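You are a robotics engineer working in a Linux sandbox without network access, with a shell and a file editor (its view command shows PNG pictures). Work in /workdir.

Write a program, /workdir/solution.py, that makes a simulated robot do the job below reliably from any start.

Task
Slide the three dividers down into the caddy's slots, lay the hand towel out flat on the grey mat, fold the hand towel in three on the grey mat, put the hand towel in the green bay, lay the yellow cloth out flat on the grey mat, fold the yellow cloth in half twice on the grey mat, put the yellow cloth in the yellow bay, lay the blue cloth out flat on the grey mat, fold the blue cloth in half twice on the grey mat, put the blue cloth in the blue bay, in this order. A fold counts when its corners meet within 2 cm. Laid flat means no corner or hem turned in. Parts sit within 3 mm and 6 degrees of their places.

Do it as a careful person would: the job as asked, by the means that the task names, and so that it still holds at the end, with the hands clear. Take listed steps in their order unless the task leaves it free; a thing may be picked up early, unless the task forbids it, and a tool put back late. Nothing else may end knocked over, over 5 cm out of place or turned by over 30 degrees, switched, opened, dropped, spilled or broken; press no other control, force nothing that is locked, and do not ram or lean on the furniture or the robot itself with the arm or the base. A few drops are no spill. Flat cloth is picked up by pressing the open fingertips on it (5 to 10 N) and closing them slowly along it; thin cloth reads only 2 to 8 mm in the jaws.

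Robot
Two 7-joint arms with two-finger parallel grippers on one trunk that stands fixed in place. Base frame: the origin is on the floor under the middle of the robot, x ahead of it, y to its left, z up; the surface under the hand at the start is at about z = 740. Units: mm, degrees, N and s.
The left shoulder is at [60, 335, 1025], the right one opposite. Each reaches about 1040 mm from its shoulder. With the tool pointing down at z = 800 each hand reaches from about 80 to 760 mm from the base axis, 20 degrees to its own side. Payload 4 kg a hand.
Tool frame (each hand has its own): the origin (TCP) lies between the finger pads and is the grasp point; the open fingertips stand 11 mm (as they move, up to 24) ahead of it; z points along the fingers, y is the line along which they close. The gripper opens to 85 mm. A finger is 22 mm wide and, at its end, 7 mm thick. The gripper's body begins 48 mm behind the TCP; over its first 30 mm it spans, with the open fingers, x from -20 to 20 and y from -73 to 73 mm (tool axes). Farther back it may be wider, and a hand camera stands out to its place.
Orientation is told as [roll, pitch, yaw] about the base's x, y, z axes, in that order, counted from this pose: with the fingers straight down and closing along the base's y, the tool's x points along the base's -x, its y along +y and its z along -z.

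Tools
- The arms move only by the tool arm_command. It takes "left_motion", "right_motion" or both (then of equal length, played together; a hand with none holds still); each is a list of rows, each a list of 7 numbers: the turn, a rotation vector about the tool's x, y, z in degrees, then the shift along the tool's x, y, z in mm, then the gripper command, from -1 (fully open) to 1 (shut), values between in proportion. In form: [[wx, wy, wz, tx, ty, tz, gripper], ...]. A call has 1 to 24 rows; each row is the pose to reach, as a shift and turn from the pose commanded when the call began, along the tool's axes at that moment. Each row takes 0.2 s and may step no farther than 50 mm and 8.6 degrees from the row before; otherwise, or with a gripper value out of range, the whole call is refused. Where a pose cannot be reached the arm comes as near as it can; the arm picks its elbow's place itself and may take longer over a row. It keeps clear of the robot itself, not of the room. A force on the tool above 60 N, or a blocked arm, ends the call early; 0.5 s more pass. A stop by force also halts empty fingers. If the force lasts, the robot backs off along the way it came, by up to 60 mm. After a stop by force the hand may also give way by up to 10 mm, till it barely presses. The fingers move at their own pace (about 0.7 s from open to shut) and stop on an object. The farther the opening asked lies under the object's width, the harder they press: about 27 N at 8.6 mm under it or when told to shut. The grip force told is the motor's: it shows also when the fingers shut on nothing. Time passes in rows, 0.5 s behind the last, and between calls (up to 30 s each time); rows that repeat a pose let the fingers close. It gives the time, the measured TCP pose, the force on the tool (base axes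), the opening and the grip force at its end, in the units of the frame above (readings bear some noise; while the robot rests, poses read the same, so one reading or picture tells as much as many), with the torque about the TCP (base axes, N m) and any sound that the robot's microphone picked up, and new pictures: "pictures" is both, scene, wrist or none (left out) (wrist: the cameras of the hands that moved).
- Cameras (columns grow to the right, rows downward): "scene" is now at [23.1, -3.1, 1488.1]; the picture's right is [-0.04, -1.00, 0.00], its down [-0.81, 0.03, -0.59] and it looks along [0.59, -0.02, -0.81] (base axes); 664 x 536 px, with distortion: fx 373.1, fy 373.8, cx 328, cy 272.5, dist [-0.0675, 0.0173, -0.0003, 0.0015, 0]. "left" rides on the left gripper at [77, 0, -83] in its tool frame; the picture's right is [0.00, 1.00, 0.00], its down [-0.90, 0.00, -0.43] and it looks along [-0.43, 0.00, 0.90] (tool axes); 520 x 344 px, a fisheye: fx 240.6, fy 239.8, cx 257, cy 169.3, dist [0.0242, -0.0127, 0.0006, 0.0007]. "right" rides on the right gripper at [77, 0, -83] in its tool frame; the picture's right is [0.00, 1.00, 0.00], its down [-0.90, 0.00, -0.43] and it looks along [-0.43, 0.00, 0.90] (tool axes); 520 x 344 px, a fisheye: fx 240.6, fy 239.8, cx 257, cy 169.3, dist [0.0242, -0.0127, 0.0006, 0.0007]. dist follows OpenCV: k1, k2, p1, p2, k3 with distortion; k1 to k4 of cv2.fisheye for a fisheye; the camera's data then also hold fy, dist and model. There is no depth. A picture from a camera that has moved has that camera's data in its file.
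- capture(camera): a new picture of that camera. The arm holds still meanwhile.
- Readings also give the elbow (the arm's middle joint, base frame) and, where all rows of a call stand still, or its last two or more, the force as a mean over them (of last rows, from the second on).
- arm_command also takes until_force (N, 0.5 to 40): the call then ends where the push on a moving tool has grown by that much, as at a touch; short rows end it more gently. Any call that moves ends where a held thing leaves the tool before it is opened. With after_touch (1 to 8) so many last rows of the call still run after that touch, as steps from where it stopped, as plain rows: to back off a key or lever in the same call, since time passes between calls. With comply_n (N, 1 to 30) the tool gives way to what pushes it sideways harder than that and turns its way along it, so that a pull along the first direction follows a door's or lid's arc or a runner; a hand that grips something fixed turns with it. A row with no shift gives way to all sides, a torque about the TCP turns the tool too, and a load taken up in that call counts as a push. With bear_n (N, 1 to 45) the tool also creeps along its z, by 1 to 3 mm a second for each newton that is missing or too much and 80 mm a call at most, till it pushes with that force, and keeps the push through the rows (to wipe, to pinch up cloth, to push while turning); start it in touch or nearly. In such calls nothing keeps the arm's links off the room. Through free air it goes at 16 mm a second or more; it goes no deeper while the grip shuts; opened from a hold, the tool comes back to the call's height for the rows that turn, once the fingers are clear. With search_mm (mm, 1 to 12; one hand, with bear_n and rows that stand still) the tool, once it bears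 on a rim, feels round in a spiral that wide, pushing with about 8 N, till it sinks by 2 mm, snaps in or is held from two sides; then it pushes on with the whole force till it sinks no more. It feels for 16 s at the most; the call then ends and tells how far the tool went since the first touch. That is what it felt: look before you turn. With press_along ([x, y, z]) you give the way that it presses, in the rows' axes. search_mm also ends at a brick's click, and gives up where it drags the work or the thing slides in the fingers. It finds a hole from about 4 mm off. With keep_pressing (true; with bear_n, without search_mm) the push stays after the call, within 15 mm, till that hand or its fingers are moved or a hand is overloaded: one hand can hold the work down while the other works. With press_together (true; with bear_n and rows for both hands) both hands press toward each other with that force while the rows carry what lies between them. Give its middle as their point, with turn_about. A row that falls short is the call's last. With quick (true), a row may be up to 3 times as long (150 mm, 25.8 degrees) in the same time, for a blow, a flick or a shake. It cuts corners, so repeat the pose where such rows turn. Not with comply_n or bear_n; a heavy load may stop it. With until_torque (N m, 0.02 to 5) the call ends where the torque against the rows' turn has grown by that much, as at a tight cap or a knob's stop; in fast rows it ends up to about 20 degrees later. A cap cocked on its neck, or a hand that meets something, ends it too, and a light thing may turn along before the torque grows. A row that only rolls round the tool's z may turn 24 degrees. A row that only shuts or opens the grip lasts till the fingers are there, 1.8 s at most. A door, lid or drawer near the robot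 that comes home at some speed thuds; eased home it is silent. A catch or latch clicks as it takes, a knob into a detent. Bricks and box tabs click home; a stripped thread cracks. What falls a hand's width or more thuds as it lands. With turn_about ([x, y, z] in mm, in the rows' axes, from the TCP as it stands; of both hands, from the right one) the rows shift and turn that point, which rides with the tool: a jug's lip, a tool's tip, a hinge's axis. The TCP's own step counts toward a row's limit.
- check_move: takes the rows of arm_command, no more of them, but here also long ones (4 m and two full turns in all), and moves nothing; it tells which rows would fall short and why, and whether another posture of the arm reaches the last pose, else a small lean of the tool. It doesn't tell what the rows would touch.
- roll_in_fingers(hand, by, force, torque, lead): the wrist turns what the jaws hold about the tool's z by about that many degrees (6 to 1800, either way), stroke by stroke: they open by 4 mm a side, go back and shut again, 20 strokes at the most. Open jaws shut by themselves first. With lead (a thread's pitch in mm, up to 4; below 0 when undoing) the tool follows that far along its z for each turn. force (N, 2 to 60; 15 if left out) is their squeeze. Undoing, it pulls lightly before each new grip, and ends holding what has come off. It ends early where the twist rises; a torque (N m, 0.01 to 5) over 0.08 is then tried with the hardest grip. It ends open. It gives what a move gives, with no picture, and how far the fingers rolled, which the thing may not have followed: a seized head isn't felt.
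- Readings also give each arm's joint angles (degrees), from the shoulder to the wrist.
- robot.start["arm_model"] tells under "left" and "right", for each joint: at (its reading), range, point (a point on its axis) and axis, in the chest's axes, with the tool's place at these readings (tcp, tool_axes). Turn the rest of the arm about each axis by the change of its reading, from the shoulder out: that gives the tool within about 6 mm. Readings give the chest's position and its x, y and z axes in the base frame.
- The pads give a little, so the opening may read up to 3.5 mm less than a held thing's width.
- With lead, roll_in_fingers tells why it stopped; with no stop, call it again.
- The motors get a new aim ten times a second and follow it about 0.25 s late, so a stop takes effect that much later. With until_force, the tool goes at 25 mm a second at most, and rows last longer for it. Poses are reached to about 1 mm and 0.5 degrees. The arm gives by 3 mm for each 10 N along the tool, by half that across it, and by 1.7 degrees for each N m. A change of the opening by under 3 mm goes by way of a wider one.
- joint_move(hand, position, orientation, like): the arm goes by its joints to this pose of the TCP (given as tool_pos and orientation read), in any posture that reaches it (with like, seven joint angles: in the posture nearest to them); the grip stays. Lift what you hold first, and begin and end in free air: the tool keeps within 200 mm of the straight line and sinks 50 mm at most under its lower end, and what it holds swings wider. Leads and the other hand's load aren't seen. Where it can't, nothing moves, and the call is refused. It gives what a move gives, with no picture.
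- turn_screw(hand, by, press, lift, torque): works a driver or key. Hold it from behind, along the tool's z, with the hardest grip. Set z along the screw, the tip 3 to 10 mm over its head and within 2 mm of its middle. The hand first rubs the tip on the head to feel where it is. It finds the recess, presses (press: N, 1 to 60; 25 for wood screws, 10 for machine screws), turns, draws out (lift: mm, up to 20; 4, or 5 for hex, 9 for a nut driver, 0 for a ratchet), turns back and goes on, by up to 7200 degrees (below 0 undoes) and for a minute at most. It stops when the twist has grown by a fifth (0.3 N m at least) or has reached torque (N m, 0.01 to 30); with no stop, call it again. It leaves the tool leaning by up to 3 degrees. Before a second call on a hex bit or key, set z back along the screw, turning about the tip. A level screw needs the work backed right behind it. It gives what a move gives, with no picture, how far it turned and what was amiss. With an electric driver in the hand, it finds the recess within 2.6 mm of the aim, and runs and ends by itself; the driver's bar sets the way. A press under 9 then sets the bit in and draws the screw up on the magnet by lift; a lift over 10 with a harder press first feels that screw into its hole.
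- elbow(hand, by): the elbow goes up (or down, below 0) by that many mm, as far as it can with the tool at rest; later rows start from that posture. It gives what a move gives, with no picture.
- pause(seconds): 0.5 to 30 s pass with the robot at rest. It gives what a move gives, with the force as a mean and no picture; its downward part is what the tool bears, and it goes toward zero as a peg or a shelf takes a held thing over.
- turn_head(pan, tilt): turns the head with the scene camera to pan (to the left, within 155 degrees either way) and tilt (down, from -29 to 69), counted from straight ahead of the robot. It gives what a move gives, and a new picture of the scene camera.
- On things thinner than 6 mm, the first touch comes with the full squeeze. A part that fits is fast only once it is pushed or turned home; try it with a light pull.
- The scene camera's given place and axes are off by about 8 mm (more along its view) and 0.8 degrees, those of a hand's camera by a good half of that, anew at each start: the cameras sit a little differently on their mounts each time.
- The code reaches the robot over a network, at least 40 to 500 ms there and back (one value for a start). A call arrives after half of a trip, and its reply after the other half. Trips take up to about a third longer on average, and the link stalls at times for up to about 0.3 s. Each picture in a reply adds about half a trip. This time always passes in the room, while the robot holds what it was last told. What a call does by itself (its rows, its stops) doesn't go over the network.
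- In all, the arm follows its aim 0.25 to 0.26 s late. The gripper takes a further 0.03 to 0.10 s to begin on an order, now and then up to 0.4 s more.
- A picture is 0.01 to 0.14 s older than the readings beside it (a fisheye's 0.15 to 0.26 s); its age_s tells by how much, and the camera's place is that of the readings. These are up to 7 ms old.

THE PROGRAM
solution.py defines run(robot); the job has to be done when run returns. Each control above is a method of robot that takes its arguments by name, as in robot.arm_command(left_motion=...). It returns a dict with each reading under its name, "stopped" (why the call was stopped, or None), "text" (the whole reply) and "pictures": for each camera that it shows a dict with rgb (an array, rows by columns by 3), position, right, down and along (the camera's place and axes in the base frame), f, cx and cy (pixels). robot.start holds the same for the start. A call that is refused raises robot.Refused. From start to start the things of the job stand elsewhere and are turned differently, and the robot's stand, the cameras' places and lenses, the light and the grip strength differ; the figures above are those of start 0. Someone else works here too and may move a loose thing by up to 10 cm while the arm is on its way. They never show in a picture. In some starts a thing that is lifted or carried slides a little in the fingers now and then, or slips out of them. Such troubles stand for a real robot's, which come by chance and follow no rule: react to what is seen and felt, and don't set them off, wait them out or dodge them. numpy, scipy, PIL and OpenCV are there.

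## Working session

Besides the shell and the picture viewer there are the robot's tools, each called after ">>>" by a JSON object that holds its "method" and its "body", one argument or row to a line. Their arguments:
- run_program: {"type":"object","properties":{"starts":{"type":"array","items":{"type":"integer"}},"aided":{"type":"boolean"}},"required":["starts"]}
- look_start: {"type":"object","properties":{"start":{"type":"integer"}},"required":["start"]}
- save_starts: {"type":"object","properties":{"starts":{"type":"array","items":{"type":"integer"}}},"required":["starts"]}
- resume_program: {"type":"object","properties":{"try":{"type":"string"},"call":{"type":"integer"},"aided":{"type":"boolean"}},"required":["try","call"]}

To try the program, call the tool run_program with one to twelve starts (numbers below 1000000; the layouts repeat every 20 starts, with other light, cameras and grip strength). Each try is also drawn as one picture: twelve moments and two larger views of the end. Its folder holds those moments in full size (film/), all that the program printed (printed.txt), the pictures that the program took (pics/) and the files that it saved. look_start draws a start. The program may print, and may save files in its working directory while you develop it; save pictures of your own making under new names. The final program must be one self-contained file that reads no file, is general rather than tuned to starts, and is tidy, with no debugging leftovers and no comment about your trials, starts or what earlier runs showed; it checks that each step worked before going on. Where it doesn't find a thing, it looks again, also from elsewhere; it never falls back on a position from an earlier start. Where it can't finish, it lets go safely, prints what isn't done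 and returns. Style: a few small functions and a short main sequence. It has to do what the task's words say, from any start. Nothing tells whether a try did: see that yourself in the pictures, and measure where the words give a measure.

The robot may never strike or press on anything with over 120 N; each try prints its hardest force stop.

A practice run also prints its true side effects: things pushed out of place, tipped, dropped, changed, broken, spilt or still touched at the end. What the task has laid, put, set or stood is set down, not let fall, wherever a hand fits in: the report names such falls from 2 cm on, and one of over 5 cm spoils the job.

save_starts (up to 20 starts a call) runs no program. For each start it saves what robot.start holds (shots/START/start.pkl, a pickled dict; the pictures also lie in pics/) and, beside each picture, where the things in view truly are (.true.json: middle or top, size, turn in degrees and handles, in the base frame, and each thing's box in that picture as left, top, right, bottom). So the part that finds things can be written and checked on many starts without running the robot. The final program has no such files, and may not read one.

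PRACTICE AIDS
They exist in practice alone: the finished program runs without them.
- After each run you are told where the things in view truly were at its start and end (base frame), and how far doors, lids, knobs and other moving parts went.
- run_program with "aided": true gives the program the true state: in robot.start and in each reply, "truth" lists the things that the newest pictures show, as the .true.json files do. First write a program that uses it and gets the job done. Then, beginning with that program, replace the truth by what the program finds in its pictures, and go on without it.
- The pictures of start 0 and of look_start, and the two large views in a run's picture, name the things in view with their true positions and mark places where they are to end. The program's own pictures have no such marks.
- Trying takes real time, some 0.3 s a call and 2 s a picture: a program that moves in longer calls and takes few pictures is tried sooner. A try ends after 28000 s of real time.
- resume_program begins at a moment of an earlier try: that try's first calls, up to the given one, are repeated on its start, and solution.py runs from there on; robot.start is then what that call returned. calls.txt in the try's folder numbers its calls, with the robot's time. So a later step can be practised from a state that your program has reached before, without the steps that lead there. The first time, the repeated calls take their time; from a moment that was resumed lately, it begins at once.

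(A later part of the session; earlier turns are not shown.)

View /workdir/view/m.png

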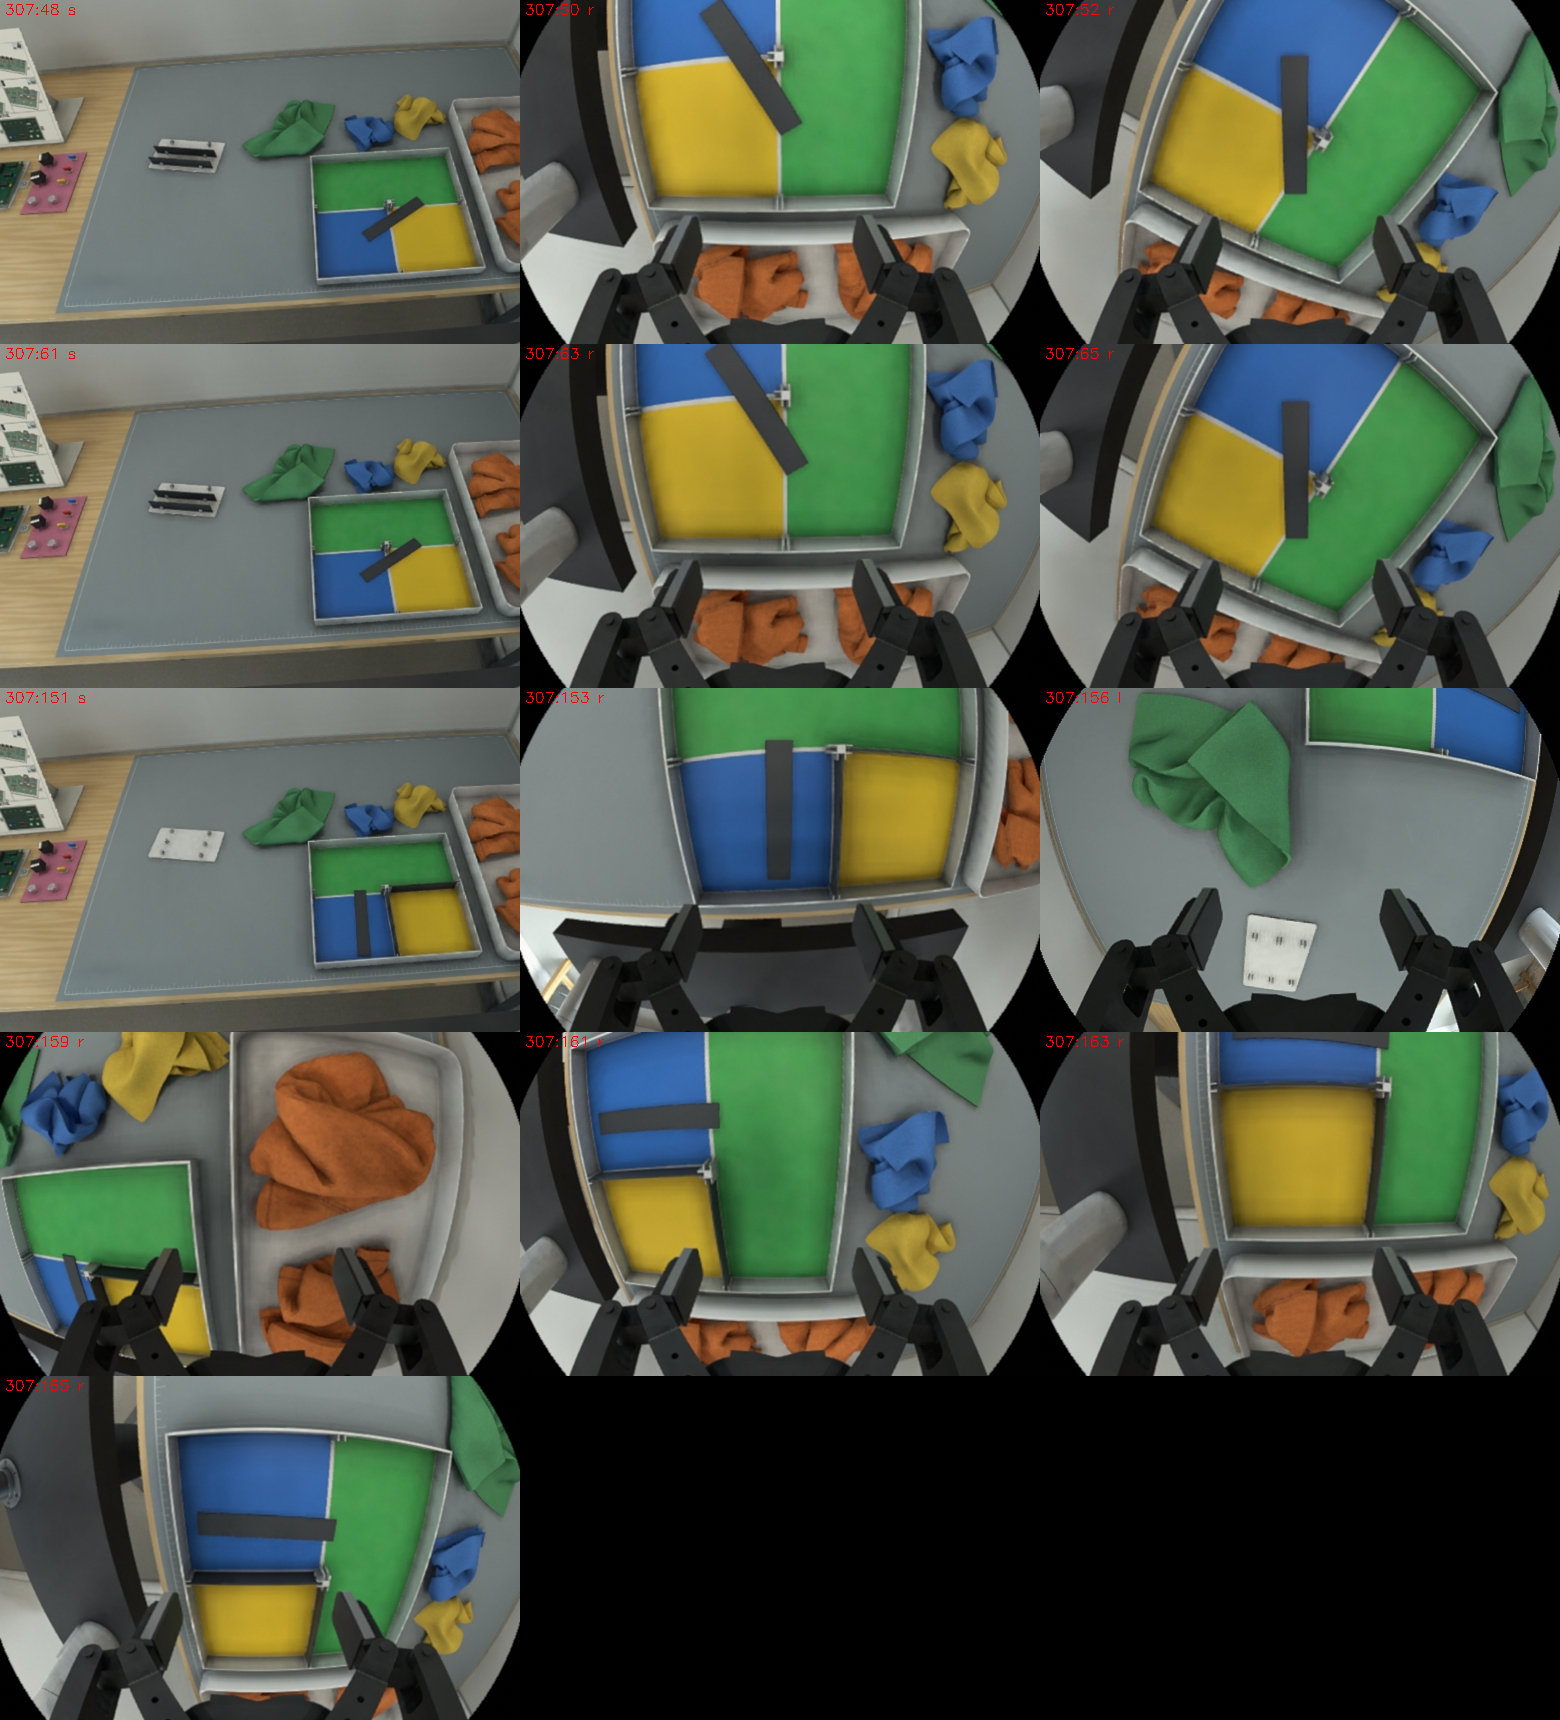

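```bash
cd /workdir; cat src/base.py src/vision.py src/rig.py
```

```text
"""Slides three dividers into the caddy, then spreads, folds and stows the hand towel and two cloths.

Lengths are in mm and angles in degrees. A hand's pose is [x, y, z, roll, pitch, yaw], as the robot reads it;
a thing's pose on the table is [x, y, yaw].
"""
from collections import namedtuple
from itertools import combinations, permutations, product

import cv2
import numpy as np
from scipy import ndimage
from scipy.optimize import least_squares, minimize
from scipy.spatial.transform import Rotation

HANDS = ("left", "right")
SIDE = {"left": 1, "right": -1}
SHOULDER = {"left": np.array([60.0, 335.0, 1025.0]), "right": np.array([60.0, -335.0, 1025.0])}
PARK = {"left": np.array([330.0, 560.0, 1020.0, 0, 0, 130.0]), "right": np.array([380.0, -400.0, 1020.0, 0, 0, -110.0])}
STANDBY = np.array([340.0, -200.0, 1000.0, 0, 0, -30.0])       # where the right hand waits while the left one works
UPPER_ARM, FOREARM, WRIST = 421.0, 314.0, 310.0
ARM_SPAN = 718.0                    # the farthest that a wrist is sent from its shoulder
TIP = 23.0                          # the nearly shut fingertips stand this far ahead of the TCP
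OPEN = 85.0
GRIPPER = np.array([(0, 0, 0, 22), (0, 45, -55, 28), (0, -45, -55, 28), (77, 0, -85, 35), (0, 0, -110, 48), (-42, 0, -122, 28),
                    (55, 0, -170, 42), (0, 0, -175, 52), (0, 0, -240, 58)], float)       # balls in the tool's frame
FOREARM_RADII = np.array([62, 59, 58, 58, 60, 68, 80])


class Trouble(Exception):
    """A step did not work out."""


# ---------------------------------------------------------------- geometry

def heading(degrees):
    return np.array([np.cos(np.radians(degrees)), np.sin(np.radians(degrees))])


def bearing(vector):
    return np.degrees(np.arctan2(vector[1], vector[0]))


def wrap(degrees, period=360):
    return (degrees + period / 2) % period - period / 2


def length(vectors):
    return np.linalg.norm(vectors, axis=-1)


def unit(vector):
    return vector / (length(vector) + 1e-9)


def placed(pose, points):
    """Plane points, given in the frame of a thing at pose, in the base frame."""
    c, s = heading(pose[2])
    return np.asarray(points, float) @ np.array([[c, s], [-s, c]]) + pose[:2]


def local(pose, points):
    """The inverse of placed."""
    return placed([0, 0, -pose[2]], np.asarray(points, float)[..., :2] - pose[:2])


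def box(middle, way, depth, breadth):
    """The corners of a rectangle that is so deep along way."""
    return placed([*middle, way], np.array([(1, 1), (-1, 1), (-1, -1), (1, -1)]) * (depth / 2, breadth / 2))


def at_height(points, z):
    points = np.asarray(points, float)[..., :2]
    return np.concatenate([points, np.broadcast_to(z, points.shape[:-1])[..., None]], -1)


def grid(low, high, cell):
    return np.stack(np.meshgrid(*[np.arange(a, b + cell / 2, cell) for a, b in zip(low, high)], indexing="ij"), -1)


def tool_axes(pose):
    (cr, cp, cy), (sr, sp, sy) = heading(np.asarray(pose[3:], float))
    return np.array([[-cy * cp, cy * sp * sr - sy * cr, -cy * sp * cr - sy * sr],
                     [-sy * cp, sy * sp * sr + cy * cr, -sy * sp * cr + cy * sr],
                     [sp, cp * sr, -cp * cr]])


def shifted(pose, dx=0.0, dy=0.0, dz=0.0):
    return np.asarray(pose, float) + [dx, dy, dz, 0, 0, 0]


def wind(hand, pose):
    """How far the wrist is wound, 0 to 360: at either end its last joint meets a stop."""
    return (SIDE[hand] * (pose[5] - bearing(pose[:2] - SHOULDER[hand][:2])) + 10) % 360


def winding(hand, before, after):
    """By how much the short turn from one pose to another winds the wrist."""
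    swing = wrap(bearing(after[:2] - SHOULDER[hand][:2]) - bearing(before[:2] - SHOULDER[hand][:2]))
    return SIDE[hand] * (wrap(after[5] - before[5]) - swing)


def limbs(hand, pose):
    """Where the wrist and the elbow are, with the elbow up."""
    wrist = pose[:3] - WRIST * tool_axes(pose)[:, 2]
    arm = wrist - SHOULDER[hand]
    span = length(arm)
    cosine = (span ** 2 + UPPER_ARM ** 2 - FOREARM ** 2) / (2 * span * UPPER_ARM)
    slope = np.arcsin(arm[2] / span) + np.arccos(np.clip(cosine, -1, 1))
    return wrist, SHOULDER[hand] + UPPER_ARM * np.array([*np.cos(slope) * unit(arm[:2]), np.sin(slope)])


def strain(hand, pose):
    """0 for a pose that the arm reaches with ease and its elbow up, else about how many mm or degrees are lacking."""
    wrist, elbow = limbs(hand, pose)
    span, bend = length(wrist - SHOULDER[hand]), np.degrees(np.arccos(unit(pose[:3] - wrist) @ unit(wrist - elbow)))
    return max(span - ARM_SPAN, 0) + max(275 - span, 0) + max(abs(wind(hand, pose) - 183) - 150, 0) + max(bend - 108, 0)


def balls(hand, pose, drift=None):
    """Balls, as rows of middle and radius, that cover a gripper and its arm; larger ones if the elbow's drift isn't known."""
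    wrist, elbow = limbs(hand, pose)
    elbow, radii = (elbow, FOREARM_RADII + np.linspace(0, 24, 7)) if drift is None else (elbow + drift, FOREARM_RADII)
    return np.vstack([np.column_stack([pose[:3] + GRIPPER[:, :3] @ tool_axes(pose).T, GRIPPER[:, 3]]),
                      np.column_stack([np.linspace(wrist, elbow, 7), radii]),
                      np.linspace([*SHOULDER[hand], 70], [*elbow, radii[-1]], 4, False)])


def other(hand):
    return HANDS[hand == "left"]


def overlaps(left, right):
    """How deep each ball of one arm lies in each ball of the other."""
    left, right = left[..., :, None, :], right[..., None, :, :]
    return left[..., 3] + right[..., 3] - length(left[..., :3] - right[..., :3])


# ---------------------------------------------------------------- pictures

AXES = ("right", "down", "along")


class View:
    """A picture with its camera; mount is the camera's error (turn in rad, shift in mm, camera axes)."""

    def __init__(self, picture, mount=np.zeros(6)):
        self.rgb = picture["rgb"]
        axes = np.column_stack([picture[k] for k in AXES])
        self.axes = axes @ Rotation.from_rotvec(mount[:3]).as_matrix()
        self.origin = np.asarray(picture["position"]) + axes @ mount[3:]
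        self.focal = np.array([picture["f"], picture.get("fy", picture["f"])])
        self.centre = np.array([picture["cx"], picture["cy"]])
        self.dist = np.asarray(picture.get("dist", np.zeros(5)), float)
        self.fisheye = picture.get("model") == "fisheye"
        rows, columns = np.indices(self.rgb.shape[:2])
        aside, below = np.abs(columns - self.centre[0]), rows - self.centre[1]
        inside = (np.hypot(aside, below) < 250) & (below < np.where(aside < 62, 140, np.clip(aside - 80, 32, 85)))
        self.clear = np.float32(inside | (not self.fisheye))    # 0 where a hand's open fingers or the lens's rim show

    def project(self, points):
        """Pixels of base-frame points; those behind the camera land far outside the picture."""
        q = (np.asarray(points, float) - self.origin) @ self.axes
        if self.fisheye:
            r = np.hypot(q[..., 0], q[..., 1]) + 1e-9
            a = np.arctan2(r, q[..., 2])
            bent = a * np.polyval([*self.dist[3::-1], 1], np.minimum(a, 1.4) ** 2)
            flat = q[..., :2] * (bent / r)[..., None]
        else:
            k1, k2, p1, p2, k3 = self.dist
            x, y = np.moveaxis(q[..., :2] / np.maximum(q[..., 2:], 1e-3), -1, 0)
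            s = np.minimum(x * x + y * y, 3.0)
            gain = 1 + s * (k1 + s * (k2 + s * k3))
            flat = np.stack([x * gain + 2 * p1 * x * y + p2 * (s + 2 * x * x),
                             y * gain + 2 * p2 * x * y + p1 * (s + 2 * y * y)], -1)
        return np.clip(flat * self.focal + self.centre, -1e4, 1e4)

    def rays(self, pixels):
        flat = ((np.asarray(pixels, float) - self.centre) / self.focal).reshape(-1, 1, 2)
        undo = cv2.fisheye.undistortPoints if self.fisheye else cv2.undistortPoints
        flat = undo(flat, np.eye(3), self.dist).reshape(-1, 2)
        rays = np.column_stack([flat, np.ones(len(flat))]) @ self.axes.T
        return (rays / np.linalg.norm(rays, axis=1, keepdims=True)).reshape(*np.shape(pixels)[:-1], 3)

    def on_level(self, pixels, z):
        rays = self.rays(pixels)
        return self.origin + rays * ((z - self.origin[2]) / rays[..., 2:])

    def sample(self, image, points, outside=0):
        """The values of image, a picture of this camera, at a grid of base-frame points."""
        pixels = self.project(points).astype(np.float32)
        return cv2.remap(image, pixels[..., 0], pixels[..., 1], cv2.INTER_LINEAR, borderValue=outside)


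def tint(rgb, colour):
    """How strongly each pixel has this colour: 0 or less for grey, over 0.2 for a bay or a cloth."""
    r, g, b = np.moveaxis(rgb.astype(np.float32), -1, 0)
    lead = {"green": g - np.maximum(r, b), "blue": np.minimum(b - g, (b - r) / 2),
            "yellow": (np.minimum(r, g) - b - 1.5 * np.abs(r - g)) * 0.8}[colour]
    return lead / (np.maximum(np.maximum(r, g), b) + 8)


def hues(rgb):
    """Each pixel's red and blue against its green, which light and shade leave as they are."""
    logs = np.log(rgb + np.float32(4))
    return logs[..., ::2] - logs[..., 1:2]


def lightness(rgb):
    """Brightness, in which the bays' colours count about as light as the mat."""
    return (rgb * np.float32([1.3, 1.15, 1.0])).max(-1) + 1


def darkness(light, cell):
    """By what share each point of a picture with cells so large is darker than what lies round it."""
    return 1 - light / ndimage.grey_closing(light, int(48 / cell))


def matches(image, points, pattern, reach, yaws):
    """At each of a grid of points: how well pattern (weights over its own plane) fits the image, and at which yaw."""
    cell = points[1, 0, 0] - points[0, 0, 0]
    rim = np.round(np.asarray(reach) / cell).astype(int)
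    padded = cv2.copyMakeBorder(image.astype(np.float32), rim[0], rim[0], rim[1], rim[1], cv2.BORDER_CONSTANT)
    around = grid(-rim * cell, rim * cell, cell)
    scores, turns = np.full(points.shape[:2], -np.inf), np.zeros(points.shape[:2])
    for yaw in yaws:
        weights = pattern(local([0, 0, yaw], around)).astype(np.float32)
        score = cv2.matchTemplate(padded, weights, cv2.TM_CCORR) / weights.clip(0).sum()
        turns[score > scores] = yaw
        scores = np.maximum(scores, score)
    return scores, turns


def peak(points, scores, turns):
    spot = np.unravel_index(scores.argmax(), scores.shape)
    return np.array([*points[spot], turns[spot]]), scores[spot]


def lookup(image, points, spots):
    """The values at spots of an image that lies over a grid of points."""
    index = (np.asarray(spots) - points[0, 0]) / (points[1, 0, 0] - points[0, 0, 0])
    return ndimage.map_coordinates(image, np.moveaxis(index, -1, 0), np.float32, order=1, mode="nearest")


def fit_box(image, points, pose, half, give=(0, 0)):
    """Refines the pose of a box that is 1 in the image; a half size may change where give is 1.

    Returns the pose, the half sizes and the contrast across the outline.
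    """
    def contrast(x):
        border = outline * (half + give * x[3:])
        inner, outer = (lookup(smooth, points, placed(x[:3], border + k * normals)) for k in (-1.3 * cell, 1.3 * cell))
        return np.mean(inner - outer)

    long, short = np.linspace(-0.94, 0.94, 24), np.linspace(-0.6, 0.6, 8)
    outline = np.array([(u, k) for k in (-1, 1) for u in long] + [(k, v) for k in (-1, 1) for v in short])
    normals = np.trunc(outline)
    smooth, cell = ndimage.gaussian_filter(image, 0.9), points[1, 0, 0] - points[0, 0, 0]
    x = np.array([*pose, 0, 0])
    for step in (3.0, 1.0):
        simplex = x + step * np.vstack([np.zeros(5), np.diag([1, 1, 0.6, 1, 1])])
        x = minimize(lambda x: -contrast(x), x, method="Nelder-Mead", options={"initial_simplex": simplex}).x
    return x[:3], half + give * x[3:], contrast(x)


# ---------------------------------------------------------------- the robot

class Arm:
    """An arm's joints, for foreseeing where its elbow goes."""

    def __init__(self, model, chest):
        self.zero, self.axes, self.tool = np.array(model["at"]), np.array(model["axis"]), np.array(model["tool_axes"]).T
        self.stops = np.transpose(model["range"])
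        self.links = np.diff([*model["point"], model["tcp"]], axis=0, prepend=[np.negative(chest)])

    def elbows(self, angles, poses):
        """The elbow's places as the tool goes through these poses with the least turning of the joints."""
        found = []
        for pose in np.repeat(poses, 2, axis=0):
            frames = [np.eye(3)]
            for turn in Rotation.from_rotvec(self.axes * (angles - self.zero)[:, None], degrees=True).as_matrix():
                frames.append(frames[-1] @ turn)
            points = np.einsum("nij,nj->ni", frames, self.links).cumsum(0)
            axes = np.einsum("nij,nj->ni", frames[:-1], self.axes)
            rates = np.vstack([np.cross(axes, points[-1] - points[:-1]).T / 300, axes.T])
            error = [*(pose[:3] - points[-1]) / 300, *Rotation.from_matrix(tool_axes(pose) @ (frames[-1] @ self.tool).T).as_rotvec()]
            change = np.degrees(rates.T @ np.linalg.solve(rates @ rates.T + 2e-3 * np.eye(6), error))
            angles = np.clip(angles + change.clip(-12, 12), *self.stops)
            found.append(points[3])
        return found[1::2]


def in_steps(paths, speed):
    """Paths of equally many poses, cut into steps that take one row each."""
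    steps = [np.diff(path, axis=0) for path in paths]
    counts = np.max([np.maximum(length(s[:, :3]) / (0.2 * speed), length(s[:, 3:]) / 7.0) for s in steps], axis=0)
    marks = np.concatenate([[0], *[i + np.arange(1, n + 1) / n for i, n in enumerate(np.ceil(counts - 0.02).clip(1))]])
    return [np.column_stack([np.interp(marks, range(len(path)), column) for column in path.T]) for path in paths]


def schedule(costs):
    """The cheapest way from the first corner of a table to the last, going on by a row, a column or both; and its cost."""
    best = {(0, 0): (0.0, [(0, 0)])}
    for i, j in list(np.ndindex(costs.shape))[1:]:
        cost, way = min((best[at] for at in ((i - 1, j - 1), (i - 1, j), (i, j - 1)) if at in best), key=lambda b: b[0])
        best[i, j] = cost + costs[i, j], way + [(i, j)]
    return best[costs.shape[0] - 1, costs.shape[1] - 1]


class Rig:
    """The robot, driven by poses in the base frame."""

    def __init__(self, robot):
        self.robot, self.last = robot, robot.start
        self.opening = dict.fromkeys(HANDS, OPEN)
        self.mounts = {camera: np.zeros(6) for camera in (*HANDS, "scene")}
        self.arms = {hand: Arm(robot.start["arm_model"][hand], robot.start["chest position"]) for hand in HANDS}
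        self.seats = {}
        for hand in HANDS:
            picture, pose = robot.start["pictures"][hand], self.pose(hand)
            self.seats[hand] = np.array([picture["position"] - pose[:3], *[picture[k] for k in AXES]]) @ tool_axes(pose)

    def pose(self, hand):
        return np.array([*self.last[hand + "_tool_pos"], *self.last[hand + "_orientation"]], float)

    def width(self, hand):
        return self.last[hand + "_width"]

    def holds(self, hand):
        return self.opening[hand] == 0 and self.width(hand) > 0.7

    def force(self, hand):
        return np.array(self.last.get(hand + "_mean force", self.last[hand + "_contact_force"]), float)

    def unwound(self, hand, poses):
        """The hand's pose and then these, with yaws that lead the wrist round the way that is free."""
        path = np.vstack([self.pose(hand), poses])
        winds = np.array([wind(hand, pose) for pose in path])
        guess = 185 - self.last[hand + "_joint angles"][6]
        winds[0] = guess + wrap(winds[0] - guess)
        for i in range(1, len(path)):
            short = wrap(path[i, 5] - path[i - 1, 5])
            near = winds[i - 1] + SIDE[hand] * short
            winds[i] = near + wrap(winds[i] - near) if abs(short) < 20 else winds[i]
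            path[i, 5] = path[i - 1, 5] + short + SIDE[hand] * 360 * round((winds[i] - near) / 360)
        return path

    def move(self, goals, speed=220.0, opening=None, rest=0, **options):
        """Takes the hands together through their poses (one or a list each). Tells why it stopped early, or None."""
        paths = dict(zip(goals, in_steps([self.unwound(hand, poses) for hand, poses in goals.items()], speed)))
        count = len(paths[next(iter(goals))]) - 1
        order = np.arange(1, count + rest + 1).clip(0, count)
        self.opening.update({hand: opening for hand in goals if opening is not None})
        for part in np.array_split(order, -(-len(order) // 24)):
            if self.command({hand: self.rows(hand, path[part]) for hand, path in paths.items()}, **options):
                break
        return self.last["stopped"]

    def drifts(self, hand, path):
        """How far the elbow will be from its highest place at each pose of a path."""
        elbows = self.arms[hand].elbows(np.array(self.last[hand + "_joint angles"]), path)
        return [elbow - limbs(hand, pose)[1] for pose, elbow in zip(path, elbows)]

    def sweep(self, hand, path):
        """The arm's balls at each pose of a path."""
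        return np.array([balls(hand, *step) for step in zip(path, self.drifts(hand, path))])

    def clash(self, goals):
        """How far the arms would run into each other on a move through these poses."""
        paths = dict(zip(goals, in_steps([self.unwound(hand, poses) for hand, poses in goals.items()], 240)))
        depth = overlaps(*[self.sweep(hand, paths.get(hand, [self.pose(hand)])) for hand in HANDS]).max((1, 2))
        return depth.max() - max(depth[0] - 5, 0)

    def route(self, goals):
        """Poses, row by row, that take both hands to their goals past each other; and how near that brings the arms."""
        options = {hand: [] for hand in HANDS}
        for hand, goal in goals.items():
            ends = self.pose(hand), goal
            asides = [shifted(end, *unit(PARK[hand][:2] - end[:2]) * min(length(PARK[hand][:2] - end[:2]), 160), 30) for end in ends]
            for poses in ([goal], [asides[0], goal], [asides[1], goal], [*asides, goal]):
                path, = in_steps([self.unwound(hand, poses)], 240)
                options[hand].append((path, self.sweep(hand, path)))
        plans = []
        for (left, left_balls), (right, right_balls) in product(*options.values()):
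            depth = overlaps(left_balls[:, None], right_balls[None]).max((2, 3))
            cost, way = schedule(1 + ((depth + 25).clip(0) / 12) ** 2)
            i, j = np.transpose(way)
            plans.append((cost, {"left": left[i[1:]], "right": right[j[1:]]}, depth[i, j].max() - max(depth[0, 0], 0)))
            if depth[i, j].max() < -25:
                break
        return min(plans, key=lambda plan: plan[0])[1:]

    def swing(self, hand, pose):
        """Takes a hand through free air to a pose, into the posture with the elbow up, which plain moves drift away from."""
        like = [-SIDE[hand] * bearing(pose[:2] - SHOULDER[hand][:2]) - 10, 35, -12, 85, 5, 60, 185 - wind(hand, pose)]
        try:
            self.last = self.robot.joint_move(hand=hand, position=pose[:3].tolist(), orientation=wrap(pose[3:]).tolist(),
                                              like=list(map(float, like)))
        except self.robot.Refused:
            self.move({hand: pose})

    def rows(self, hand, poses):
        """Rows for arm_command; if the arm lags far behind the first pose, the gap is closed bit by bit."""
        now = self.pose(hand)
        axes, rows = tool_axes(now), []
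        for pose in np.asarray(poses):
            turn = Rotation.from_matrix(axes.T @ tool_axes(pose)).as_rotvec(degrees=True)
            row = np.concatenate([turn, (pose[:3] - now[:3]) @ axes])
            before = rows[-1] if rows else np.zeros(6)
            step = row - before
            rows.append(before + step / max(1.0, length(step[:3]) / 8.4, length(step[3:]) / 49.0))
        return [[*map(float, row), grip_command(self.opening[hand])] for row in rows]

    def command(self, rows, **options):
        try:
            self.last = self.robot.arm_command(**{hand + "_motion": r for hand, r in rows.items()}, **options)
        except self.robot.Refused as refusal:
            raise Trouble(f"a move was refused: {refusal}") from None
        return self.last["stopped"]

    def grip(self, hands, opening, rows=2, slides=None, **options):
        """Moves the fingers to an opening over so many rows, with the hands at rest or sliding level by slides."""
        motions = {}
        for hand in hands:
            slide = np.append(slides[hand] if slides else (0, 0), 0) @ tool_axes(self.pose(hand))
            steps = np.linspace([0, 0, 0, self.opening[hand]], [*slide, opening], rows + 1)[[*range(1, rows + 1), -1]]
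            motions[hand] = [[0.0, 0.0, 0.0, *map(float, step[:3]), grip_command(step[3])] for step in steps]
            self.opening[hand] = opening
        return self.command(motions, **options)

    def settle(self, *hands):
        """Brings an elbow that has drifted aside back up."""
        for hand in hands:
            drift = limbs(hand, self.pose(hand))[1] - self.last[hand + "_elbow"]
            if length(drift) > 70:
                self.last = self.robot.elbow(hand=hand, by=float(max(drift[2], 0) + 5))

    def picture(self, camera):
        """A new picture; a hand's camera is placed by the hand's own reading, so that seeing and moving agree."""
        picture = dict(self.robot.capture(camera=camera)["pictures"][camera])
        if camera in HANDS:
            pose = self.pose(camera)
            seat = self.seats[camera] @ tool_axes(pose).T
            picture.update(zip(AXES, seat[1:]), position=pose[:3] + seat[0])
        return picture

    def look(self, camera):
        return View(self.picture(camera), self.mounts[camera])

    def head_views(self):
        """Views of the head's camera: straight ahead, to both sides, and ahead again."""
        for turn in (None, (25, 50), (-25, 50), (0, 54)):
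            if turn or abs(self.last["head pan, tilt"][0]) > 12:
                pan, tilt = turn or (0, 54)
                self.last = self.robot.turn_head(pan=pan, tilt=tilt)
            yield self.look("scene")

    def viewpoint(self, hand, eye, yaw, pitch=0.0):
        """The hand's pose that has its camera at eye."""
        pose = np.array([0, 0, 0, 0, pitch, yaw], float)
        pose[:3] = eye - tool_axes(pose) @ self.seats[hand][0]
        return pose

    def overlook(self, hand, point, height, yaw, pitch=0.0, aim=16.0):
        """The hand's pose that has its camera so high over a point, which it sees aim degrees off the fingers' line."""
        back = height * np.tan(np.radians(aim - pitch)) * heading(yaw)
        return self.viewpoint(hand, point + np.array([*-back, height]), yaw, pitch)

    def travel(self, goals, clear, **options):
        """Moves the hands by way of the height clear, or higher."""
        routes = {}
        for hand, goal in goals.items():
            now = self.pose(hand)
            routes[hand] = [shifted(now, dz=max(clear - now[2], 0)), shifted(goal, dz=max(clear - goal[2], 0)), goal]
        return self.move(routes, **options)


def grip_command(opening):
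    return float(np.clip(1 - 2 * opening / OPEN, -1, 1))
```

```bash
cd /workdir; cat src/dividers.py
```

```text
# ---------------------------------------------------------------- the dividers

PLATE = np.array([86.0, 15.0])      # half the length and half the height of a divider
PLATE_GRASP = 24.0                  # the TCP's height over a held divider's middle
LEAN = 15.0                         # the hand leans along a divider by so much, which gives its camera a view of the caddy
PLATE_CARRY = 60.0                  # the height of a carried divider's lower edge over the mat
HANDY = np.array([420.0, 120.0])    # both hands work easily about here


def easiest(hand, poses):
    return min(poses, key=lambda pose: strain(hand, pose) + 0.01 * abs(wind(hand, pose) - 170))


def slot_frame(caddy, slot):
    """A slot's pose, with its yaw pointing at the post."""
    return np.array([*placed(caddy, slot[:2]), caddy[2] + bearing(POST - slot[:2])])


def bar_plainness(light, points, pose, breadth):
    """By what share a bar is darker than what lies beside it, all along, and than what lies beyond both its ends."""
    def at(u, v):
        return lookup(light, points, placed(pose, np.stack(np.broadcast_arrays(u, v), -1)))

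    along, ends = np.linspace(-76, 76, 20), np.array([-1.0, 1.0])
    beside = np.minimum(at(along, breadth / 2 + 4), at(along, -breadth / 2 - 4))
    return min(np.percentile(1 - at(along, 0) / beside, 30), 1.3 * (1 - np.median(at(along, 0)) / at(94 * ends, 0)).min())


def dark_bars(room, view, points, height, breadths):
    """Dark bars as long as a divider, as (pose, breadth, plainness); the caddy's walls and filled slots are left out."""
    def bar(p, breadth):
        u, v = np.moveaxis(np.abs(p), -1, 0)
        inside, beside = (u < 86) & (v < breadth / 2), (u < 100) & (v < breadth / 2 + 8)
        return inside - (beside & ~inside) * 0.8 * inside.sum() / (beside & ~inside).sum()

    usable = view.clear.copy()
    rim = CADDY_HALF * np.array([(1, 1), (1, -1), (-1, -1), (-1, 1), (1, 1)])
    for ends in [*zip(rim, rim[1:]), *[(POST, 2 * np.array(slot) - POST) for slot in room.filled]]:
        for spot in placed(room.caddy, np.linspace(*ends, 40)):
            post = [at_height(spot + (u, v), room.mat + z) for u in (-7, 7) for v in (-7, 7) for z in (0, RIM + 2)]
            cv2.fillConvexPoly(usable, cv2.convexHull(np.int32(view.project(post))), 0)
    level, cell = at_height(points, room.mat + height), points[1, 0, 0] - points[0, 0, 0]
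    light = view.sample(lightness(view.rgb), level, 1)
    dark = np.clip((darkness(light, cell) - 0.22) / 0.3, 0, 1) * view.sample(usable, level) * room.on_mat(points)
    found = [matches(dark, points, lambda p: bar(p, breadth), (104, 104), range(0, 180, 3)) for breadth in breadths]
    bars = []
    for _ in range(8):
        (pose, score), breadth = max(zip((peak(points, *maps) for maps in found), breadths), key=lambda f: f[0][1])
        if score < 0.2:
            break
        for scores, turns in found:
            scores[(np.abs(local(pose, points)) < (130, 22)).all(-1) & (np.abs(wrap(turns - pose[2], 180)) < 20)] = 0
        pose, half, _ = fit_box(dark, points, pose, np.array([86.5, breadth / 2]), give=(0, 1))
        bars.append((pose, 2 * abs(half[1]), bar_plainness(light, points, pose, 2 * abs(half[1]))))
    return sorted(bars, key=lambda bar: -bar[2])


def look_at_bar(room, hand, guess):
    """Looks straight down on a divider near guess. Gives its pose and its breadth, or None.

    A fallen one comes first, unless a standing one leaves no room for the fingers.
    """
    def aside(bar):
        return abs(local(bar[0], view.origin)[1])

    def stands(bar):
        return bar[1] < 11 + 0.14 * aside(bar)

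    def rank(bar):
        hemmed = any(stands(near) and (np.abs(local(bar[0], near[0])) < (120, 60)).all() for near in bars)
        return aside(bar) + (0 if stands(bar) else 200 if hemmed else -200)

    rig = room.rig
    for _ in range(4):
        poses = [rig.overlook(hand, at_height(guess, room.mat + 20), 250, yaw, pitch)
                 for yaw in (guess[2], guess[2] + 180) for pitch in (0, 10)]
        rig.travel({hand: easiest(hand, poses)}, room.mat + 110, opening=OPEN, rest=1)
        view = rig.look(hand)
        points = grid(guess[:2] - 150, guess[:2] + 150, 1.5)
        bars = [bar for bar in dark_bars(room, view, points, RIM - 2, (5, 14)) if bar[1] < 20 and bar[2] > 0.19]
        bars += [bar for bar in dark_bars(room, view, points, 8, (28,)) if 20 < bar[1] < 38 and bar[2] > 0.3]
        if not bars:
            return None
        pose, breadth, _ = min(bars, key=rank)
        if (np.abs(local(pose, guess)) < (25, 10)).all():
            return pose, breadth
        guess = pose
    return None


def find_divider(room, hints):
    """A divider that is not home yet: the hand to take it with, its pose and its breadth seen from above."""
    view = room.rig.look("scene")
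    room.map_mat(view)
    guesses = [bar[0] for bar in dark_bars(room, view, grid((200, -500), (950, 700), 2.5), 17, (12, 26))[:3]]
    for guess in hints + guesses + [np.array([*placed(room.caddy, mid), room.caddy[2] + 90]) for mid, _ in BAYS.values()]:
        hand = min(HANDS, key=lambda h: length(guess[:2] - SHOULDER[h][:2]))
        room.park(other(hand))
        found = look_at_bar(room, hand, guess)
        if found:
            return hand, *found
    raise Trouble("no divider is to be seen")


def holding_pose(hand, pose, z, lean):
    """A hand's pose for an upright divider with its middle at pose and z, leaning along it toward the shoulder."""
    yaws = (pose[2], pose[2] + 180)
    return easiest(hand, [np.array([*(pose[:2] + 0.4 * lean * heading(yaw)), z + PLATE_GRASP, 0, lean, yaw]) for yaw in yaws])


def holds_divider(rig, hand):
    return rig.holds(hand) and 1.5 < rig.width(hand) < 6


def holds_edges(rig, hand):
    return rig.holds(hand) and 25 < rig.width(hand) < 33


def clamp_bar(room, hand, pose, along):
    """Straddles a fallen divider so far along it, feels for what it lies on and shuts; anything else is let go again."""
    rig = room.rig
    above = easiest(hand, [np.array([*placed(pose, (along, 0)), room.mat + 85, 0, 0, yaw]) for yaw in (pose[2], pose[2] + 180)])
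    rig.move({hand: above}, opening=46)
    rig.move({hand: shifted(above, dz=-72)}, speed=25, until_force=3)
    rig.grip([hand], 0, rows=8, bear_n=2)
    if not holds_divider(rig, hand) and not holds_edges(rig, hand):
        rig.grip([hand], 46)
    rig.move({hand: shifted(rig.pose(hand), dz=42)}, speed=60)


def pull_bar(room, hand, pose):
    """Takes a standing divider by its faces and draws it up; anything else is let go again."""
    rig, hold = room.rig, holding_pose(hand, pose, room.mat + FLOOR + PLATE[1], LEAN)
    rig.move({hand: shifted(hold, dz=28)}, opening=26)
    if not rig.move({hand: hold}, speed=25, until_force=5):
        rig.grip([hand], 0, rows=4)
    if not holds_divider(rig, hand):
        rig.grip([hand], 26)
    rig.move({hand: shifted(rig.pose(hand), dz=42)}, speed=100)


def lay_bar(room, hand, spot):
    """Lays a divider that is held by its edges flat on the free mat, along x."""
    rig = room.rig
    above = easiest(hand, [np.array([*spot, room.mat + 60, 0, 0, yaw]) for yaw in (0, 180)])
    if not rig.travel({hand: above}, room.mat + 85, speed=150):
        rig.move({hand: shifted(above, dz=-45)}, speed=25, until_force=3)
    rig.grip([hand], 46)
    rig.move({hand: shifted(rig.pose(hand), dz=60)})


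def hand_over(room, pose):
    """The left hand lifts a divider that lies flat along x by its edges, and the right one takes it by its faces."""
    rig = room.rig
    pose = np.array([*pose[:2], wrap(pose[2], 180)])
    clamp_bar(room, "left", pose, 50)
    if not holds_edges(rig, "left"):
        raise Trouble("the fallen divider was missed")
    slant = np.sqrt(0.5)
    middle = at_height(pose[:2], room.mat + 60)
    giver = np.array([*middle + (50, 20.5 * slant, 20.5 * slant), 45, 0, 180])
    taker = np.array([*middle + (-10, -PLATE_GRASP * slant, PLATE_GRASP * slant), 45, 0, 0])
    ready = shifted(taker, dy=-35, dz=35)
    if rig.move({"left": giver}, speed=100):
        raise Trouble("the fallen divider slipped")
    rig.travel({"right": shifted(ready, dy=-50, dz=50)}, room.mat + 140, opening=30)
    rig.move({"right": [ready, taker]}, speed=60)
    rig.grip(["right"], 0, rows=5)
    rig.grip(["left"], 48)
    rig.move({"left": shifted(giver, dy=70, dz=70)}, speed=100)
    room.park("left")
    rig.move({"right": np.array([*middle[:2], room.mat + PLATE_CARRY + 40, 0, 0, 0])}, speed=100)


def take_divider(room, hints):
    """Takes a divider upright, from its holder or from where it fell. Gives the hand."""
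    rig = room.rig
    for along in (0, 35, -35, 0):
        room.park(*HANDS)
        if not room.sure:
            room.find_caddy()
        hand, pose, breadth = find_divider(room, hints)
        spot = room.free_spot((125, 70), HANDY)
        if hand == "left" and breadth > 26 and abs(wrap(pose[2], 180)) < 15 and length(pose[:2] - spot) < 160:
            hand_over(room, pose)
            return "right"
        if breadth < 10:
            pull_bar(room, hand, pose)
        else:
            clamp_bar(room, hand, pose, along)
        if holds_divider(rig, hand):
            return hand
        if holds_edges(rig, hand):
            lay_bar(room, hand, spot)
            hints = []
    raise Trouble("a divider could not be taken up")


def plate_in_plane(view, frame, z):
    """A divider in the upright plane through frame: how far along it, how high and at what slope, and how plainly."""
    def rim(p):
        beyond = (np.abs(p) - PLATE).max(-1) - 0.5
        return np.where(np.abs(beyond) < 5, -np.sign(beyond), 0)

    points = grid((-160, -50), (160, 50), 1.0)
    light = view.sample(lightness(view.rgb), at_height(placed(frame, points * [1, 0]), z + points[..., 1]), 1)
    dark = np.clip((darkness(light, 1.0) - 0.1) / 0.45, 0, 1)
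    rough, _ = peak(points, *matches(dark, points, rim, (95, 60), range(-24, 25, 2)))
    pose, _, contrast = fit_box(dark, points, rough, PLATE + 0.7)
    return pose + [0, z, 0], contrast


def side_views(room, hand, frame, height):
    """Poses from which a hand's camera sees the faces of a divider that stands at frame."""
    return [room.rig.overlook(hand, at_height(placed([*frame[:2], yaw], (0, side * 175)), room.mat + height), 215, yaw)
            for yaw in (frame[2], frame[2] + 180) for side in (-1, 1)]


def carry_divider(room, hand, frame):
    rig = room.rig
    hover = holding_pose(hand, frame, room.mat + PLATE_CARRY + PLATE[1], LEAN * (rig.pose(hand)[4] > LEAN / 2))
    if not holds_divider(rig, hand) or rig.travel({hand: hover}, hover[2], speed=160, rest=1) or not holds_divider(rig, hand):
        raise Trouble("the divider is not in the fingers")


def inspect_grasp(room, hand):
    """Shows the held divider to the other hand. Gives the TCP's place in its frame and the pitch that levels it."""
    rig, watcher = room.rig, other(hand)
    carry_divider(room, hand, np.array([*room.free_spot((125, 70), HANDY), 0]))
    now = rig.pose(hand)
    frame = now[[0, 1, 5]]
    poses = [pose for pose in side_views(room, watcher, frame, PLATE_CARRY - 15) if (pose[1] - now[1]) * SIDE[watcher] > 0]
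    rig.travel({watcher: easiest(watcher, poses)}, room.mat + 130, opening=OPEN, rest=1)
    seen, contrast = plate_in_plane(rig.look(watcher), frame, now[2] - PLATE_GRASP)
    room.park(watcher)
    if contrast < 0.3:
        raise Trouble("the divider is not seen in the hand")
    return local(seen, (0, now[2])), now[4] + seen[2]


def push_in(room, hand, slot, grasp, overshoot):
    """Tips one end of the held divider into its slot, slides it up to the post, levels it and pushes it home."""
    def carrying(along, z, slope):
        """The hand's pose that has the divider's middle so far toward the post, at z, with that end sloping up."""
        ahead, up = placed([0, z, facing * slope], grasp[0])
        spot = placed(frame, (along + facing * ahead, 0))
        return np.array([*spot, up, 0, grasp[1] - facing * slope, frame[2] + 90 - 90 * facing])

    rig = room.rig
    carry_divider(room, hand, slot_frame(room.caddy, slot))
    room.sight_caddy(hand)
    frame = slot_frame(room.caddy, slot)
    facing = np.sign(heading(rig.pose(hand)[5]) @ heading(frame[2]))
    home, rim = room.mat + FLOOR + PLATE[1], room.mat + RIM + PLATE[1]
    rig.move({hand: carrying(-3, rim + 9, -3)}, speed=60)
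    stopped = rig.move({hand: [carrying(-3, rim - 0.5, -3), carrying(overshoot, rim - 0.5, -3),
                               carrying(overshoot, rim - 4, 0), carrying(0, rim - 8, 0)]}, speed=14, rest=2)
    if not stopped and rig.force(hand)[2] < 6:
        rig.move({hand: carrying(0, home - 5, 0)}, speed=20, until_force=12)
        if rig.pose(hand)[2] < carrying(0, home + 4, 0)[2]:
            rig.grip([hand], 24)
    rig.move({hand: shifted(rig.pose(hand), dz=50)}, speed=60, rest=1)
    if rig.opening[hand] == 0:
        raise Trouble("the divider did not go in")


def seated(room, hand, slot):
    """Whether a hand's camera shows a divider level and at the bottom of this slot."""
    frame, home = slot_frame(room.caddy, slot), room.mat + FLOOR + PLATE[1]
    pose = min(side_views(room, hand, frame, FLOOR + PLATE[1]),
               key=lambda p: 10 * strain(hand, p) + length(p[:2] - room.caddy[:2]) + abs(wrap(p[5] - room.rig.pose(hand)[5])))
    room.rig.travel({hand: pose}, room.mat + 110, opening=OPEN, rest=1)
    view = room.sight_caddy(hand)
    (_, z, slope), contrast = plate_in_plane(view, slot_frame(room.caddy, slot), home)
    return contrast > 0.22 and abs(z - home) < 3.5 and abs(slope) < 1.6


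def fit_divider(room, slot):
    """Puts a divider into a slot; one that may have stuck there or slipped on the way is looked for first."""
    hand, hints = "left", []
    for overshoot in (1.0, 2.0, 0.0, 1.0, 3.0, -1.0) * 2:
        try:
            if not holds_divider(room.rig, hand):
                hand = take_divider(room, hints)
            grasp = inspect_grasp(room, hand)
            if not room.sure:
                room.find_caddy()
            hints = [slot_frame(room.caddy, slot)]
            push_in(room, hand, slot, grasp, overshoot)
            if seated(room, hand, slot):
                return room.filled.append(slot)
        except Trouble as trouble:
            print("Trying again:", trouble)
            if room.rig.opening[hand] == 0:
                hints = [room.rig.pose(hand)[[0, 1, 5]], *hints]
    raise Trouble("a slot is still empty")
```

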